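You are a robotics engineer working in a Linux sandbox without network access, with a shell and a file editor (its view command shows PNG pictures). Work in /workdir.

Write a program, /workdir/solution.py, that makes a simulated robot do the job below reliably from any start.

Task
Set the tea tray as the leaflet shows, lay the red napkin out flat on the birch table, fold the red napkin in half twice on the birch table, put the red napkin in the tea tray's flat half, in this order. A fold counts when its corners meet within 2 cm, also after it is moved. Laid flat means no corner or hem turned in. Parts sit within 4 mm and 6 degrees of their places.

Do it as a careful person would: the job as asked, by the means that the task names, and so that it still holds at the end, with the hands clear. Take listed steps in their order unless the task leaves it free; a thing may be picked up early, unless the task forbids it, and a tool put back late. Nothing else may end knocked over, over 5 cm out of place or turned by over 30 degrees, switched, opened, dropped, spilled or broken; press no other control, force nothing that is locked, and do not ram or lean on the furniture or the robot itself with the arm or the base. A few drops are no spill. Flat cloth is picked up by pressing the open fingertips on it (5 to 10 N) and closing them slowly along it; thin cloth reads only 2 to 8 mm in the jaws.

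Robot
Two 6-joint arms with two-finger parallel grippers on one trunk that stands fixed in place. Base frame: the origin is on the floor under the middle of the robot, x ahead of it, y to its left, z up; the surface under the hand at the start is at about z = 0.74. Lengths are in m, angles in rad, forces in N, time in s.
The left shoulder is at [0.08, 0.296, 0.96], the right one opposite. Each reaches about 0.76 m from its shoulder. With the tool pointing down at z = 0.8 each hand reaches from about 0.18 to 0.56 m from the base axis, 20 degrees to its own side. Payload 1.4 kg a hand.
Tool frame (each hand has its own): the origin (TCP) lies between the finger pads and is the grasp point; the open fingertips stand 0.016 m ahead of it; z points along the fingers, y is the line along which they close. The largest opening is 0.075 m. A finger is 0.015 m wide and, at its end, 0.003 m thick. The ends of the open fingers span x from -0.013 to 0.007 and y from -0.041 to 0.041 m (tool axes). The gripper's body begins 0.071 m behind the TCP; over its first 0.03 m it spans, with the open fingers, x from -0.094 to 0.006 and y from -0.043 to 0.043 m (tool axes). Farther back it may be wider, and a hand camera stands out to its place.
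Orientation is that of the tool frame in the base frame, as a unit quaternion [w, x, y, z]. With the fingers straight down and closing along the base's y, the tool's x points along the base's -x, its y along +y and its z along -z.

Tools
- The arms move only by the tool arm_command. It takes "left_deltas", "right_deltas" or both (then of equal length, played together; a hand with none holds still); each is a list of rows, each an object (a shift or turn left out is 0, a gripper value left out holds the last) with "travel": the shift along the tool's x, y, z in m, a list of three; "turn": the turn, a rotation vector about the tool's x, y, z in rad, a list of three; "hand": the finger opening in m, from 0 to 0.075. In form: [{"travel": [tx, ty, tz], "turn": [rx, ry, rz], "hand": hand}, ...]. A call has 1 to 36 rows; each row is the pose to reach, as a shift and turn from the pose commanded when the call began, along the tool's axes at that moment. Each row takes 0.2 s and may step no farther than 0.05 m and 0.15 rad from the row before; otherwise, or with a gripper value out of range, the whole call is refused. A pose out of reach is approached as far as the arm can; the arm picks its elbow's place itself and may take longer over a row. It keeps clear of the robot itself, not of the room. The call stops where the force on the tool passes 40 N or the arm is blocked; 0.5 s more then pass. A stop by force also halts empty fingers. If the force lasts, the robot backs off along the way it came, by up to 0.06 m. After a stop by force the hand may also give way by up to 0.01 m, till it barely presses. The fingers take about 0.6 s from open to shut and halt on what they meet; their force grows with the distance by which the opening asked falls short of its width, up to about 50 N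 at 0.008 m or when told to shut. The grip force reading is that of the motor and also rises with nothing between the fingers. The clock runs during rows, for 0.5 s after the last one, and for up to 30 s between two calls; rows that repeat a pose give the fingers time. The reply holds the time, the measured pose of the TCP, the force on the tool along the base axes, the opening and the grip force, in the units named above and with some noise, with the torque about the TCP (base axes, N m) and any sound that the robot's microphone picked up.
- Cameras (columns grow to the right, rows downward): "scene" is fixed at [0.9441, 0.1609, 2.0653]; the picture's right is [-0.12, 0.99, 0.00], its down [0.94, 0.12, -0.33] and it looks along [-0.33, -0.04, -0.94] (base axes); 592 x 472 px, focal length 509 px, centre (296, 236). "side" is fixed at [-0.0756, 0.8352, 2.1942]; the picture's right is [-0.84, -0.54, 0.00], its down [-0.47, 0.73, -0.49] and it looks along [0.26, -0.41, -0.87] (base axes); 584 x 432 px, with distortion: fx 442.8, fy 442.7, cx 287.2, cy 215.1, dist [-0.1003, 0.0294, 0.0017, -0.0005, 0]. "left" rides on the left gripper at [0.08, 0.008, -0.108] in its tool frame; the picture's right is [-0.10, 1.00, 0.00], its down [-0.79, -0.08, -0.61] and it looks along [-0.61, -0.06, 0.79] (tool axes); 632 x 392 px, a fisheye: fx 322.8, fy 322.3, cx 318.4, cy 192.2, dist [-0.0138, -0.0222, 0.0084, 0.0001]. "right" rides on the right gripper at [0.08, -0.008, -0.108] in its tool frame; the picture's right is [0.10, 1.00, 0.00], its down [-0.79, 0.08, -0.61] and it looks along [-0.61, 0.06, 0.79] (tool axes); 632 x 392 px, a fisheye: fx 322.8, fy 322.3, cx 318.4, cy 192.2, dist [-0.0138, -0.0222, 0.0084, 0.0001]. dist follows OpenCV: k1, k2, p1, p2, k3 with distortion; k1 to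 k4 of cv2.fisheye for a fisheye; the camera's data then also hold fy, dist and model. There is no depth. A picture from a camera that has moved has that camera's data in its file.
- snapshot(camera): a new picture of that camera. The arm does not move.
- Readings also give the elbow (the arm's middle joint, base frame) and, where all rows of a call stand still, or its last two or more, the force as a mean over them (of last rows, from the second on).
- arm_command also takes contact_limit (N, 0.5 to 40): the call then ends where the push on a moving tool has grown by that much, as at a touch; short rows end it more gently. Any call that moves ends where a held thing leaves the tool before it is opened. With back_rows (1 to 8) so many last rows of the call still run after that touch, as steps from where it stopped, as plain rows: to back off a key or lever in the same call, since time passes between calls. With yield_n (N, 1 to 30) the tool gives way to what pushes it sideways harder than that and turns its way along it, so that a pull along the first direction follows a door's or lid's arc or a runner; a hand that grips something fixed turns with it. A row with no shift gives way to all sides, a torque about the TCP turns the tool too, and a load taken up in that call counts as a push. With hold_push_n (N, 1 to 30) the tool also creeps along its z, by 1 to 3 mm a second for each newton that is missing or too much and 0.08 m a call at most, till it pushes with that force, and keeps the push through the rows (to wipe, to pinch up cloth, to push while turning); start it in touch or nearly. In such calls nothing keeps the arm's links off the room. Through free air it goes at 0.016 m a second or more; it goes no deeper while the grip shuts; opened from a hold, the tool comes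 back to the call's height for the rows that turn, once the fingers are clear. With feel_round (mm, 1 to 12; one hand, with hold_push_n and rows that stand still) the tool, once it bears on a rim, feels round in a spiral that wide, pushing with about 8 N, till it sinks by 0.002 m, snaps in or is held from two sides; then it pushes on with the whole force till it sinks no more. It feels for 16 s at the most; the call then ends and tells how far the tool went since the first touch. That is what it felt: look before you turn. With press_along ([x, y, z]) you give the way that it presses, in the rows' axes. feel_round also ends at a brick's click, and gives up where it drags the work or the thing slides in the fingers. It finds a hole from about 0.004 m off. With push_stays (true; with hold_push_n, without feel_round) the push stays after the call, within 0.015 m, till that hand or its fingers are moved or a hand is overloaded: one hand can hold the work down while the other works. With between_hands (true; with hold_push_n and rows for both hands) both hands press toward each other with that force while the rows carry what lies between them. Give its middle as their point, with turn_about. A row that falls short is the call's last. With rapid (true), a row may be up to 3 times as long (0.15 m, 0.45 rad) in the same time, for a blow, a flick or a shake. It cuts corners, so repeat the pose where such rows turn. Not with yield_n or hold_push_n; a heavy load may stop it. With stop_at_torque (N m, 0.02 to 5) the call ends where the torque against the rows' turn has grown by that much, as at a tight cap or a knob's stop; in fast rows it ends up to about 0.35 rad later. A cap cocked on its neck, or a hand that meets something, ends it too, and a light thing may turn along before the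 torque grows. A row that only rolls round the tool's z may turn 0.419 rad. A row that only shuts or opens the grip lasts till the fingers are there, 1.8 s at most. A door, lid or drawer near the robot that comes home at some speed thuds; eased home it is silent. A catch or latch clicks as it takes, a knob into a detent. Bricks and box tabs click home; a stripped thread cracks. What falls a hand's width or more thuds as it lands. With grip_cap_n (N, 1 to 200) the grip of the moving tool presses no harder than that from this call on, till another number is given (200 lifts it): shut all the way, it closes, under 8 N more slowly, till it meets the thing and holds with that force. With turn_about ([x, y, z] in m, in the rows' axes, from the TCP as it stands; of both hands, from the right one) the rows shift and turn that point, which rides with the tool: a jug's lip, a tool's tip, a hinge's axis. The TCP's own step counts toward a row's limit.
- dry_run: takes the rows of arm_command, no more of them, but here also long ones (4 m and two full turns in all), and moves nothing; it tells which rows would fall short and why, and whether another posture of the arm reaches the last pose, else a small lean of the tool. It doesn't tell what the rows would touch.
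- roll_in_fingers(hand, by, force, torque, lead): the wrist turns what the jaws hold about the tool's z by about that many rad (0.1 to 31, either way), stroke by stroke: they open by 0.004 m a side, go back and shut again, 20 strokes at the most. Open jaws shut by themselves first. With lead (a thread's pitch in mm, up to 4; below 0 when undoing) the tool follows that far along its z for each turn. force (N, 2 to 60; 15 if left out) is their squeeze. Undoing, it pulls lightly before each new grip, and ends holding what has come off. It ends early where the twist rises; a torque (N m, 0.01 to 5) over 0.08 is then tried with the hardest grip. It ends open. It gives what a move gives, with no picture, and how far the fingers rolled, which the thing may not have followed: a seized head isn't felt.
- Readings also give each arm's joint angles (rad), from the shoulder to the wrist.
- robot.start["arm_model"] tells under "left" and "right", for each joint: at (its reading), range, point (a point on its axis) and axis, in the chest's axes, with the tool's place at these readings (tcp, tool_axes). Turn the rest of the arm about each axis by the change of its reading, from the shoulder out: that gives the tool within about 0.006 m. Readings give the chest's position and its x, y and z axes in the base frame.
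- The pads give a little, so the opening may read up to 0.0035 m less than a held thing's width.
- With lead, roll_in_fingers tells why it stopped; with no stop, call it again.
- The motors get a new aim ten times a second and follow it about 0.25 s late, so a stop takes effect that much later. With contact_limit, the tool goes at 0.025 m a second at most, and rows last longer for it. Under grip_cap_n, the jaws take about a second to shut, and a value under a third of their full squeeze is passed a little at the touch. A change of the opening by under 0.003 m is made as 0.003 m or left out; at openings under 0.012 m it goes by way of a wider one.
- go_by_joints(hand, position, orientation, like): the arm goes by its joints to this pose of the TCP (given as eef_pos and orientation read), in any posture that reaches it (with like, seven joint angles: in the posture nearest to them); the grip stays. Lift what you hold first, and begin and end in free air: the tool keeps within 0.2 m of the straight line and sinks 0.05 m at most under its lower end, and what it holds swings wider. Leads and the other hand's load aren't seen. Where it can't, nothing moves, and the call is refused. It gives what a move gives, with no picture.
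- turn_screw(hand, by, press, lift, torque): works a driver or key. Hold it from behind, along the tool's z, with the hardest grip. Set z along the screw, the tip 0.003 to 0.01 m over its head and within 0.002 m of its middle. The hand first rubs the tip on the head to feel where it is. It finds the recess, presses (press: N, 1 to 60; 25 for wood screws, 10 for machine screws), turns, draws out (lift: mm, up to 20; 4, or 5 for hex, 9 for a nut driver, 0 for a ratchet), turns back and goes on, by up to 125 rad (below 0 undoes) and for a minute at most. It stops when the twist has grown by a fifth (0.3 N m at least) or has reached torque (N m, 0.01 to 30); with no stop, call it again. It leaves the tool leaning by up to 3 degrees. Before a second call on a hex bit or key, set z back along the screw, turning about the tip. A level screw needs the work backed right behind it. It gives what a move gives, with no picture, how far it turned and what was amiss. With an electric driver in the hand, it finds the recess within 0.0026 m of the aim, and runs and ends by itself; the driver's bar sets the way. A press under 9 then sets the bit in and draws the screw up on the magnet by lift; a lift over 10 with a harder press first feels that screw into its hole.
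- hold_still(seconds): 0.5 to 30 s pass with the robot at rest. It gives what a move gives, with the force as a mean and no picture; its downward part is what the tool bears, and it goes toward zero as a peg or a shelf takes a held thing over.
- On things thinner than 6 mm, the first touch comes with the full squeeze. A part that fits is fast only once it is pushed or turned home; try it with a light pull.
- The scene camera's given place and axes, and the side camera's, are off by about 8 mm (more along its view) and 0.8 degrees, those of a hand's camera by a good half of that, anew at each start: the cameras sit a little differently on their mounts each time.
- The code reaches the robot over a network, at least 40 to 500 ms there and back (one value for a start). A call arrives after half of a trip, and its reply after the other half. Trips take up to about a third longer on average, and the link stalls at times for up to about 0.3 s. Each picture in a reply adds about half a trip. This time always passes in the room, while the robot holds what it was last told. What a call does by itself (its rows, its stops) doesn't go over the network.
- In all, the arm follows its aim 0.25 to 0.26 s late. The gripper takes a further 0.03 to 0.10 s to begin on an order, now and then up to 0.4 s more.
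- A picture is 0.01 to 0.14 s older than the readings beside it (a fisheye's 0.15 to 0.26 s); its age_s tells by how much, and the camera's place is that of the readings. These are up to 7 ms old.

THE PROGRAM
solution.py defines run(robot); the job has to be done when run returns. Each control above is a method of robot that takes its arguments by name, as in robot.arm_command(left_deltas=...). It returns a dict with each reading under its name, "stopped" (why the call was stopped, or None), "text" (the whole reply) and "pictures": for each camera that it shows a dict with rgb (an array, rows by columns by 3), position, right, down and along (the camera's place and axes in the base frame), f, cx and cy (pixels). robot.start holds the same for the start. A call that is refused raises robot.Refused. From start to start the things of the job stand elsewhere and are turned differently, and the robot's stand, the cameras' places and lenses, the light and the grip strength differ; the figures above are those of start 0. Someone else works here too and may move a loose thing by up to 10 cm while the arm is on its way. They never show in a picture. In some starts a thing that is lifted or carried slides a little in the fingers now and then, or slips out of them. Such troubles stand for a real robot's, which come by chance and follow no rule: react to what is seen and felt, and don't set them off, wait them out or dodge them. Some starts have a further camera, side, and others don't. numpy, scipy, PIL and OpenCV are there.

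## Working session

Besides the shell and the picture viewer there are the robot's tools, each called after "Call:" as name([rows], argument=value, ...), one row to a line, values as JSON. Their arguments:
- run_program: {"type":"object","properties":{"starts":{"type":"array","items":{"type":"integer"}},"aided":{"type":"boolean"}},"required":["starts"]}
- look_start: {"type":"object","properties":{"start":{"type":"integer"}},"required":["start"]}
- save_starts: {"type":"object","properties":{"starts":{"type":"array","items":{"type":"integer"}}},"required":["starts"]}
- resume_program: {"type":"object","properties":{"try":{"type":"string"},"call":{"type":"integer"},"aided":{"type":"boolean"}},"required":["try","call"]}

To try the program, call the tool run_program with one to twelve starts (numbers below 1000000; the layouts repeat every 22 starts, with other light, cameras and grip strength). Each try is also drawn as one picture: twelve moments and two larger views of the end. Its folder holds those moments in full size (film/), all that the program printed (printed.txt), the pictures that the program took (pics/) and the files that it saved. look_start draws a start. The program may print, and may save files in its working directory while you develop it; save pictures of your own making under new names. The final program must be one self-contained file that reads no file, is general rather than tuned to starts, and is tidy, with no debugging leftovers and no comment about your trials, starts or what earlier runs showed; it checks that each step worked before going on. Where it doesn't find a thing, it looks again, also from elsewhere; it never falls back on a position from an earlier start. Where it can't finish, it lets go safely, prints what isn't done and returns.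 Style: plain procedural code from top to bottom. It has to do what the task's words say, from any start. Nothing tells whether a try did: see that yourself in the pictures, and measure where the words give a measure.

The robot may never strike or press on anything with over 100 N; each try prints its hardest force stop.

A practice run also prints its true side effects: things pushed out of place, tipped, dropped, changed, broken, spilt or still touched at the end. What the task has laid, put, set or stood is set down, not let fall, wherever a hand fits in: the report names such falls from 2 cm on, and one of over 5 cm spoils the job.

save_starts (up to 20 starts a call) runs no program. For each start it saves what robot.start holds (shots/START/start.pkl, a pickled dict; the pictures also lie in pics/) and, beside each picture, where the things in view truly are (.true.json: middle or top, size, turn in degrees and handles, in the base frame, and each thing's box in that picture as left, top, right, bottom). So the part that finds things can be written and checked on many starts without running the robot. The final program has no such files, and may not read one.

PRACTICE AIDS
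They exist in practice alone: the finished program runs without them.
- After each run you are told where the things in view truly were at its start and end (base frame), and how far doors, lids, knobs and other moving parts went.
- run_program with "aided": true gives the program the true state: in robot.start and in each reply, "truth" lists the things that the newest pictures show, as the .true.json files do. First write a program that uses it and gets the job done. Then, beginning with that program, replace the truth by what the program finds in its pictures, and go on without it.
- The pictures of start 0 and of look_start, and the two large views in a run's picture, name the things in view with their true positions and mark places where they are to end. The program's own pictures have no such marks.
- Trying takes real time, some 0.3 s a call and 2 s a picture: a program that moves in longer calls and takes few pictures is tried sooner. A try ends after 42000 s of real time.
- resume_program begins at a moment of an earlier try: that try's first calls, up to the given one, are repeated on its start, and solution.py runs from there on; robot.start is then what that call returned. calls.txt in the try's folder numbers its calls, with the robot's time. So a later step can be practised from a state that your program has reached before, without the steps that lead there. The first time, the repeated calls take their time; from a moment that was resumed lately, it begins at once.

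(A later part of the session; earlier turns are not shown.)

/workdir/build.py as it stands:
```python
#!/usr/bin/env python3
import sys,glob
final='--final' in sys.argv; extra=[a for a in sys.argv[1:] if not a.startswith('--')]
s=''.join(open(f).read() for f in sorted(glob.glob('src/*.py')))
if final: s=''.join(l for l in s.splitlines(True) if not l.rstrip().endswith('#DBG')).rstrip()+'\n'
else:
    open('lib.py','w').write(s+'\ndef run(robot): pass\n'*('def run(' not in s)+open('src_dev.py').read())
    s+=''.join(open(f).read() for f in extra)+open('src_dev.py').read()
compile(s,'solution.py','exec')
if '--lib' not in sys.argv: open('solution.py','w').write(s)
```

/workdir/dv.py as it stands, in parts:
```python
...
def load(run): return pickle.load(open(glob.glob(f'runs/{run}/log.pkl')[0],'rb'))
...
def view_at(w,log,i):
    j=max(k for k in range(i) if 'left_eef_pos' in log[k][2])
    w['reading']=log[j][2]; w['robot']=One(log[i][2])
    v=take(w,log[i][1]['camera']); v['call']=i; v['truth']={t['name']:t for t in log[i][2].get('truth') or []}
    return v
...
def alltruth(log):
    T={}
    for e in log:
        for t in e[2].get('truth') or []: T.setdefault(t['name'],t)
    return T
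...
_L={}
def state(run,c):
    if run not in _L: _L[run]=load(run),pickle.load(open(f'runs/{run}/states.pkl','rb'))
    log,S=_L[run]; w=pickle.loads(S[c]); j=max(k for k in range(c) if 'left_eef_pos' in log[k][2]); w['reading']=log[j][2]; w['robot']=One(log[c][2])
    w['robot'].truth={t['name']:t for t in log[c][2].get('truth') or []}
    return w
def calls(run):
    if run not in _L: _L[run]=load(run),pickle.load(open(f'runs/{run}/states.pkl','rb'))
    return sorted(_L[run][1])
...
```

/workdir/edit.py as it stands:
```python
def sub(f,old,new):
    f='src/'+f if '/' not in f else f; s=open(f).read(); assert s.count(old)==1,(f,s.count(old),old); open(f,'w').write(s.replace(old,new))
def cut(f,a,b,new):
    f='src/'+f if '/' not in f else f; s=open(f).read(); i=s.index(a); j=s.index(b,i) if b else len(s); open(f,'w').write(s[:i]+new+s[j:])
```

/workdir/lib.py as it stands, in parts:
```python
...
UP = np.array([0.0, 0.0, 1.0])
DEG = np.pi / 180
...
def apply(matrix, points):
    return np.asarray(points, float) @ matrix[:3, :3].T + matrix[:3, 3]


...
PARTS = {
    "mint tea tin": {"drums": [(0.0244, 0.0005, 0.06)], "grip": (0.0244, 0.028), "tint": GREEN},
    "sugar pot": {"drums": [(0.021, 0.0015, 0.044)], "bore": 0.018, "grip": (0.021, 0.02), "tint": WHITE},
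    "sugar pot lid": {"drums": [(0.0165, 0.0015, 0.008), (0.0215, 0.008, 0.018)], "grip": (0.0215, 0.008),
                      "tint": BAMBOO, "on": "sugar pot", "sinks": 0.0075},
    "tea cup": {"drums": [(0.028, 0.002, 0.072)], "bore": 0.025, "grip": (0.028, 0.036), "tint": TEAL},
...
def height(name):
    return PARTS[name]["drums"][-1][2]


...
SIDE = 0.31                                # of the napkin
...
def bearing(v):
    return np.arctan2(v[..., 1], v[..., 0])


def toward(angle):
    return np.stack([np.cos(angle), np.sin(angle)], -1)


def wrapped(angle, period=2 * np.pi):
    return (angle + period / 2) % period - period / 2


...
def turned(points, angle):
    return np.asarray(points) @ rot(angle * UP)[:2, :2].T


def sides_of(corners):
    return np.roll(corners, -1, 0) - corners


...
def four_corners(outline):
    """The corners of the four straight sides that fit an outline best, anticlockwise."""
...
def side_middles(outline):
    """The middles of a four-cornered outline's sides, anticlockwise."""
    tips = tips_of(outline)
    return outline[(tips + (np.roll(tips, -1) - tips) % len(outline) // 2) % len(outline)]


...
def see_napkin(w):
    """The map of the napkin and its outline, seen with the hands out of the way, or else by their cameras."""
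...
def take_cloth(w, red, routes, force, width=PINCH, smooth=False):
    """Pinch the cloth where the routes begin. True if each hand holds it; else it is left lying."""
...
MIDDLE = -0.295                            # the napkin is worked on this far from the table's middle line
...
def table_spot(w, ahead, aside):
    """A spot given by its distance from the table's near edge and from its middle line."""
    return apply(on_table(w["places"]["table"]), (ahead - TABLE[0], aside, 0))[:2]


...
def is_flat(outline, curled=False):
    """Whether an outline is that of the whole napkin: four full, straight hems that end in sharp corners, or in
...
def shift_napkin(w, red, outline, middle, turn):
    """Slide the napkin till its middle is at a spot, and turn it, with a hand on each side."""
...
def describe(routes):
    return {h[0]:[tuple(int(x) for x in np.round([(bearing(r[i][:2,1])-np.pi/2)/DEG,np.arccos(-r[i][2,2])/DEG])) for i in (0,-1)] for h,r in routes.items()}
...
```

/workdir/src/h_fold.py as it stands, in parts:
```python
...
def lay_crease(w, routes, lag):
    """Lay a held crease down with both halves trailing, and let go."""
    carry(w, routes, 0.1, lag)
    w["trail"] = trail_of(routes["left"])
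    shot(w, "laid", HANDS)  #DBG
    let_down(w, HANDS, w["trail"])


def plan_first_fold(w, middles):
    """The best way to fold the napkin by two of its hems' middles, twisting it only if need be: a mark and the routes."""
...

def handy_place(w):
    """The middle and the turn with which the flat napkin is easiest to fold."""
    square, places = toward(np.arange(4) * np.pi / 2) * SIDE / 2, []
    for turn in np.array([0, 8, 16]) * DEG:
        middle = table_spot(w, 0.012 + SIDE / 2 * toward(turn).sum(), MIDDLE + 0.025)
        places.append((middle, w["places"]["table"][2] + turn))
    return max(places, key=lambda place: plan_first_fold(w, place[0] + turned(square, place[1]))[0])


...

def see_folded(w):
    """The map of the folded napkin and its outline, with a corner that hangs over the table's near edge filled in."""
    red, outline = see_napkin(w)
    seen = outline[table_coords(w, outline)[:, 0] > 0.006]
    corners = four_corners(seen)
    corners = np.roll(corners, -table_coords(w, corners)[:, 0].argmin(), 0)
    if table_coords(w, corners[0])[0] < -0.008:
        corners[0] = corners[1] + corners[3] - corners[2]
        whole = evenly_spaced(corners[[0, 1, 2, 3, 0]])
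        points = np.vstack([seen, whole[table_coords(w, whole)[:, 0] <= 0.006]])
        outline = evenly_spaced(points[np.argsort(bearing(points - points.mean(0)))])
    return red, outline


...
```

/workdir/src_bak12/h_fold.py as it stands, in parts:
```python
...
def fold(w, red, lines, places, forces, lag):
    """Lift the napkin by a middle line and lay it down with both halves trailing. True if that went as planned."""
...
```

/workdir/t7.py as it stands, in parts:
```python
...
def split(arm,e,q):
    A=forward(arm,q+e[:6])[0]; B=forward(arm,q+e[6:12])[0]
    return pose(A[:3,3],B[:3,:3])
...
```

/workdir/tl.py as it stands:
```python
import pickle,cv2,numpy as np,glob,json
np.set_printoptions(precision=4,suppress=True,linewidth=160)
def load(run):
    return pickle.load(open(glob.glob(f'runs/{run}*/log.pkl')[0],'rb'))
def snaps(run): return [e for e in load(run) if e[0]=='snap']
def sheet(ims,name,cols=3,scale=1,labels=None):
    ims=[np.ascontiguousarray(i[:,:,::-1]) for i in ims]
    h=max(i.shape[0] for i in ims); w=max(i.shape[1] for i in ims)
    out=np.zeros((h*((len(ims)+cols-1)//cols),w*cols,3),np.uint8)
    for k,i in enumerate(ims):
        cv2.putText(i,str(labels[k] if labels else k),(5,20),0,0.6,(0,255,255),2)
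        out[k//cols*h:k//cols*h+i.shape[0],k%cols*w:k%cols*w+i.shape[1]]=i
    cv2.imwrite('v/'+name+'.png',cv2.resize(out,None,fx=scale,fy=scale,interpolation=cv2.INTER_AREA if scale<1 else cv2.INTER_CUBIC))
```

```bash
cd /workdir && PYTHONPATH=. python - <<'E'
from edit import *
cut('src/h_fold.py','def handy_place(','def see_folded(','''def make_handy(w, red, outline):
    """Slide and turn the flat napkin to where it is easiest to fold."""
    middle, square = table_spot(w, SIDE / 2 + 0.012, MIDDLE + 0.03), toward(np.arange(4) * np.pi / 2) * SIDE / 2
    angle = max(w["places"]["table"][2] + np.array([0, 8, 16]) * DEG,
                key=lambda angle: plan_first_fold(w, middle + turned(square, angle))[0])
    shift_napkin(w, red, outline, middle, wrapped(angle - bearing(sides_of(four_corners(outline))[0]), np.pi / 2))


def first_fold(w, red, outline):
    """Fold the flat napkin by the middles of two opposite hems. True if it was lifted."""
    for _ in range(3):
        mark, routes = plan_first_fold(w, side_middles(outline))
        print("  fold", round(mark, 2), routes and describe(routes))  #DBG
        if routes:
            taken = take_cloth(w, red, routes, 8, smooth=True)
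            if taken:
                lay_crease(w, routes, 0.012)
            return taken
        make_handy(w, red, outline)
        red, outline = see_napkin(w)
        if not is_flat(outline, True):
            break
    return False


''')
E
./build.py --lib; cat > t102.py <<'E'
# t102.py RUN_startK a b name: left pictures in calls a..b with the part overlay (state after)
from dv import *
import sys
run=sys.argv[1]; log=load(run); K=calls(run); ims=[];L=[]; name=sys.argv[4]
for c in K:
    if int(sys.argv[2])<=c<=int(sys.argv[3]) and log[c][0]=='snapshot':
        w=state(run,c); v=view_at(w,log,c); nxt=[k for k in K if k>c][0]; w2=state(run,nxt)
        v=dict(v,pose=w2['local']['left']@v['pose']) if v['name']=='left' else v
        im=np.uint8(255*(v['rgb']/255)**.8)
        t=v['truth'].get(name); ims.append(im[20:,130:510].copy()); L.append(f"{c} {t and (t['centre'],t['tilt'])}")
sheet(ims,'a',4,.85,L)
E
python t102.py 113_start249 25 66 "mint tea tin"
```

```text
(no output)
```

View /workdir/v/a.png

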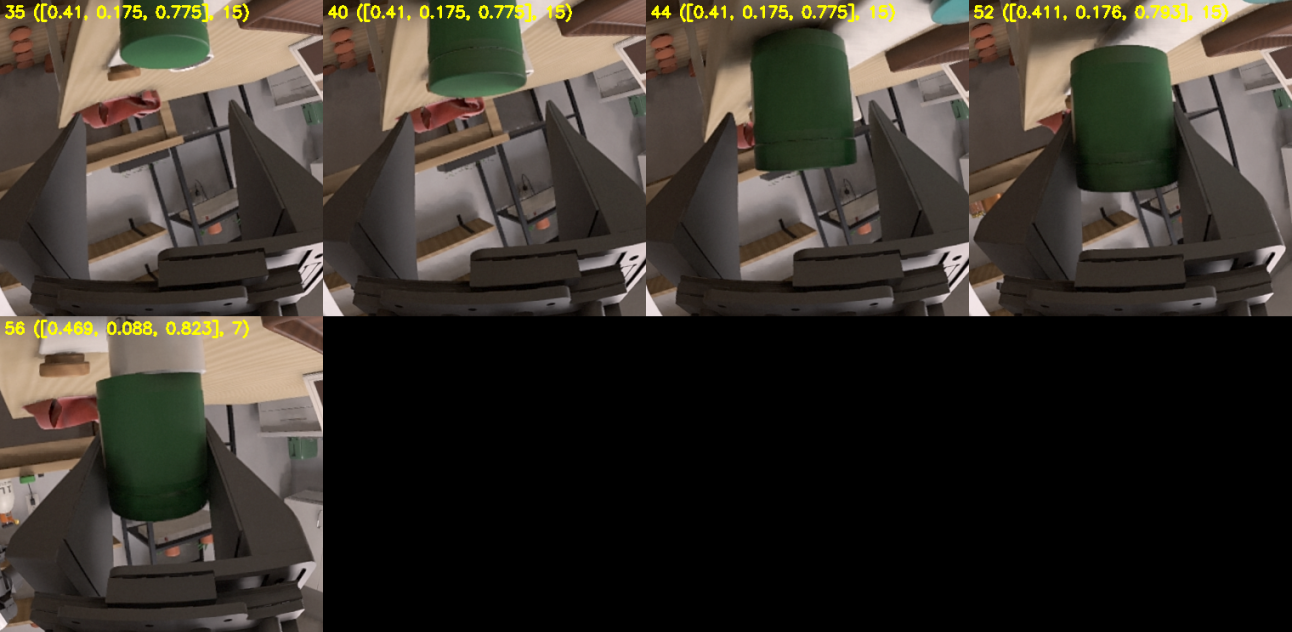

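```bash
cd /workdir && python - <<'E'
from dv import *
log=load('113_start249'); last=None
for i,e in enumerate(log[:100]):
    T={t['name']:t for t in e[2].get('truth') or []}
    s=[(n,T[n]['centre'],T[n]['tilt']) for n in ('mint tea tin',) if n in T]
    if i>=52: print(i,e[0],e[1].get('camera',''),e[2].get('t',''),e[2].get('left_eef_pos',''),e[2].get('left_width',''),e[2].get('left_ft_force',''),s if s and s!=last else '')
    last=s or last
E
```

```text
52 snapshot left     
53 arm_command  104.0 [0.4657, 0.089, 0.8313] 0.0474 [-2.6, 0.1, 13.7] [('mint tea tin', [0.469, 0.088, 0.823], 7)]
54 hold_still  105.2 [0.466, 0.0885, 0.8315] 0.047 [-2.5, 1.7, 13.5] 
55 hold_still  106.2 [0.4662, 0.0885, 0.8316] 0.047 [-2.1, 1.2, 13.4] 
56 snapshot left     
57 arm_command  109.3 [0.4668, 0.086, 0.8288] 0.047 [-3.0, 0.0, 14.9] [('mint tea tin', [0.47, 0.086, 0.823], 7)]
58 hold_still  110.4 [0.4668, 0.0859, 0.8291] 0.047 [-2.4, -0.4, 14.0] 
59 hold_still  111.5 [0.4671, 0.086, 0.8291] 0.047 [-1.1, -0.6, 13.9] 
60 hold_still  112.6 [0.4673, 0.0862, 0.8291] 0.047 [-2.2, -0.9, 14.0] 
61 arm_command  114.5 [0.4683, 0.0848, 0.832] 0.047 [-2.9, 0.0, 4.0] [('mint tea tin', [0.471, 0.086, 0.823], 7)]
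62 arm_command  116.6 [0.4681, 0.0836, 0.8329] 0.0688 [-1.5, -0.6, 0.3] [('mint tea tin', [0.468, 0.102, 0.822], 0)]
63 arm_command  118.2 [0.4688, 0.0842, 0.8792] 0.0688 [-0.9, -1.2, -5.1] 
64 hold_still  119.2 [0.4683, 0.0843, 0.8783] 0.0688 [1.4, -0.1, -3.1] 
65 hold_still  120.3 [0.4683, 0.0843, 0.8784] 0.0688 [1.6, -0.2, -3.5] 
66 arm_command  123.0 [0.4531, 0.1032, 0.8596] 0.0747 [1.0, 1.6, 3.9] 
67 hold_still  124.1 [0.4551, 0.1029, 0.8603] 0.0747 [-6.4, 2.8, 2.3] 
68 hold_still  125.1 [0.4552, 0.1028, 0.8603] 0.0747 [-5.1, 3.3, 1.5] 
69 snapshot left     
70 arm_command  129.7 [0.2227, 0.4565, 1.0002] 0.0747 [0.2, -1.2, -3.5] 
71 snapshot scene     
72 arm_command  131.7 [0.4022, 0.4096, 0.9617] 0.0747 [-6.9, -2.1, -2.3] 
73 hold_still  132.7 [0.4015, 0.4088, 0.962] 0.0747 [-7.7, -3.1, -1.1] 
74 hold_still  133.8 [0.4015, 0.4089, 0.962] 0.0747 [-6.9, -2.3, -2.3] 
75 snapshot left     
76 arm_command  136.0 [0.4017, 0.241, 0.9653] 0.0747 [8.8, -0.6, 1.6] 
77 hold_still  137.1 [0.4012, 0.24, 0.9655] 0.0747 [3.5, 0.3, -1.0] 
78 hold_still  138.1 [0.4012, 0.24, 0.9655] 0.0747 [3.7, 0.0, 0.2] 
79 snapshot left     
80 arm_command  140.3 [0.3999, 0.0459, 0.9621] 0.0747 [-8.1, 6.8, -3.5] 
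81 hold_still  141.4 [0.4002, 0.046, 0.9621] 0.0747 [-8.9, 5.7, -3.4] 
82 hold_still  142.4 [0.4003, 0.0459, 0.9621] 0.0747 [-7.6, 5.3, -3.0] 
83 snapshot left     
84 arm_command  145.3 [0.5814, 0.2139, 0.9002] 0.0747 [-11.9, 3.6, -2.0] 
85 hold_still  146.4 [0.583, 0.2143, 0.9004] 0.0747 [-3.1, 0.3, -0.5] 
86 hold_still  147.4 [0.583, 0.2143, 0.9004] 0.0747 [-2.8, 1.0, 1.6] 
87 snapshot left     
88 arm_command  149.8 [0.6386, 0.4012, 0.8855] 0.0747 [0.0, -0.6, 2.5] 
89 hold_still  150.9 [0.641, 0.4016, 0.8862] 0.0747 [0.3, -0.4, 2.4] 
90 hold_still  152.0 [0.641, 0.4016, 0.886] 0.0747 [-0.3, 0.1, 2.6] 
91 snapshot left     
92 arm_command  166.3 [0.4534, 0.1031, 0.8568] 0.0747 [-0.1, -1.7, 3.5] [('mint tea tin', [0.407, 0.053, 0.778], 121)]
93 hold_still  167.3 [0.4535, 0.1038, 0.8563] 0.0747 [-0.1, -0.8, 2.0] [('mint tea tin', [-0.011, 0.291, 0.109], 81)]
94 hold_still  168.4 [0.4535, 0.1039, 0.8562] 0.0747 [-0.8, -1.5, 3.2] [('mint tea tin', [0.343, 0.401, 0.024], 89)]
95 snapshot left     [('mint tea tin', [0.374, 0.366, 0.024], 89)]
96 arm_command  173.0 [0.2227, 0.4562, 1.0028] 0.0747 [-1.8, -1.1, -3.7] [('mint tea tin', [0.564, 0.032, 0.024], 89)]
97 snapshot scene     
98 arm_command  175.0 [0.4019, 0.4101, 0.9628] 0.0747 [-8.5, -3.8, -2.9] 
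99 hold_still  176.1 [0.4015, 0.4094, 0.9629] 0.0747 [-6.5, -2.0, -1.6] 
```

```bash
cd /workdir && cat > t103.py <<'E'
from dv import *
import sys,dv
for d in sum([sorted(glob.glob(f'runs/{r}*')) for r in sys.argv[1].split(',')],[]):
    run=d[5:]; log=load(run); K=calls(run); w=state(run,K[0]); T=alltruth(log[:K[0]])
    off=np.r_[w['places']['table'][:2]-T['birch table']['top'][:2],0]
    print(run[9:],'missing',[n for n in PARTS if n not in w['parts']],'err',[int(np.linalg.norm(apply(w['parts'][n],UP*height(n)/2)-off-T[n]['centre'])*1000) for n in PARTS if n in w['parts']],'tilt',[T[n]['tilt'] for n in PARTS],'asides',sum('aside' in l for l in open(d+'/dbg.txt')),'tries',sum(l.startswith('==') for l in open(d+'/dbg.txt'))); dv._L.clear()
E
python t103.py 113,049; python - <<'E'
from dv import *
log=load('113_start249'); T=alltruth(log[:30]); print(T['sugar pot'])
ims=[e[2]['pictures']['left']['rgb'] for e in log[:30] if e[0]=='snapshot' and e[1]['camera']=='left'][:4]
sheet(ims,'a',2,1.0,['']*4)
E
```

```text
247 missing [] err [2, 1, 1, 2, 1, 2] tilt [0, 0, 18, 0, 0, 0] asides 0 tries 6
249 missing [] err [1, 1, 2, 2, 2, 1] tilt [15, 0, 19, 0, 14, 0] asides 1 tries 6
251 missing [] err [5, 4, 4, 7, 6, 5] tilt [0, 0, 0, 0, 0, 20] asides 2 tries 8
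253 missing [] err [4, 6, 7, 8, 7, 3] tilt [0, 25, 17, 0, 0, 0] asides 1 tries 7
257 missing [] err [1, 1, 1, 2, 1, 1] tilt [0, 0, 0, 0, 0, 0] asides 0 tries 6
259 missing [] err [1, 1, 1, 3, 3, 2] tilt [0, 0, 21, 16, 0, 0] asides 1 tries 7
260 missing [] err [2, 1, 2, 2, 1, 2] tilt [0, 20, 0, 0, 0, 0] asides 0 tries 7
261 missing [] err [1, 1, 2, 3, 3, 2] tilt [0, 15, 0, 0, 0, 21] asides 0 tries 6
262 missing [] err [3, 3, 3, 5, 4, 3] tilt [0, 0, 0, 0, 0, 0] asides 0 tries 6
263 missing [] err [3, 2, 3, 7, 5, 5] tilt [0, 18, 0, 0, 0, 16] asides 0 tries 6
264 missing [] err [3, 2, 3, 4, 4, 3] tilt [0, 0, 0, 0, 0, 0] asides 0 tries 6
277 missing [] err [2, 2, 2, 1, 1, 2] tilt [0, 0, 0, 0, 0, 0] asides 0 tries 6
176 missing [] err [3, 2, 2, 5, 4, 3] tilt [0, 0, 0, 0, 0, 0] asides 0 tries 6
177 missing [] err [2, 2, 3, 3, 2, 3] tilt [0, 0, 0, 0, 0, 0] asides 0 tries 6
179 missing [] err [4, 3, 3, 6, 5, 4] tilt [0, 0, 0, 0, 0, 0] asides 0 tries 6
181 missing [] err [3, 3, 3, 7, 5, 4] tilt [0, 0, 18, 0, 0, 0] asides 0 tries 7
182 missing [] err [4, 2, 2, 7, 7, 4] tilt [15, 0, 22, 0, 0, 16] asides 1 tries 7
184 missing [] err [5, 5, 5, 9, 7, 5] tilt [0, 15, 0, 16, 0, 0] asides 0 tries 6
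185 missing [] err [2, 2, 3, 2, 2, 2] tilt [0, 0, 0, 0, 0, 20] asides 3 tries 9
186 missing [] err [2, 0, 1, 4, 4, 2] tilt [20, 19, 0, 16, 15, 22] asides 2 tries 8
188 missing [] err [4, 5, 5, 6, 4, 5] tilt [0, 20, 21, 14, 0, 0] asides 0 tries 6
190 missing [] err [4, 4, 4, 4, 4, 3] tilt [0, 0, 0, 0, 0, 0] asides 0 tries 6
192 missing [] err [2, 2, 4, 2, 2, 2] tilt [0, 0, 0, 0, 15, 0] asides 1 tries 8
195 missing [] err [2, 4, 3, 5, 5, 5] tilt [0, 15, 0, 0, 0, 21] asides 0 tries 6
{'name': 'sugar pot', 'centre': [0.465, 0.104, 0.77], 'size': [0.042, 0.042, 0.044], 'yaw': -90.0, 'tilt': 0, 'foot_top_z': [0.748, 0.792]}
```

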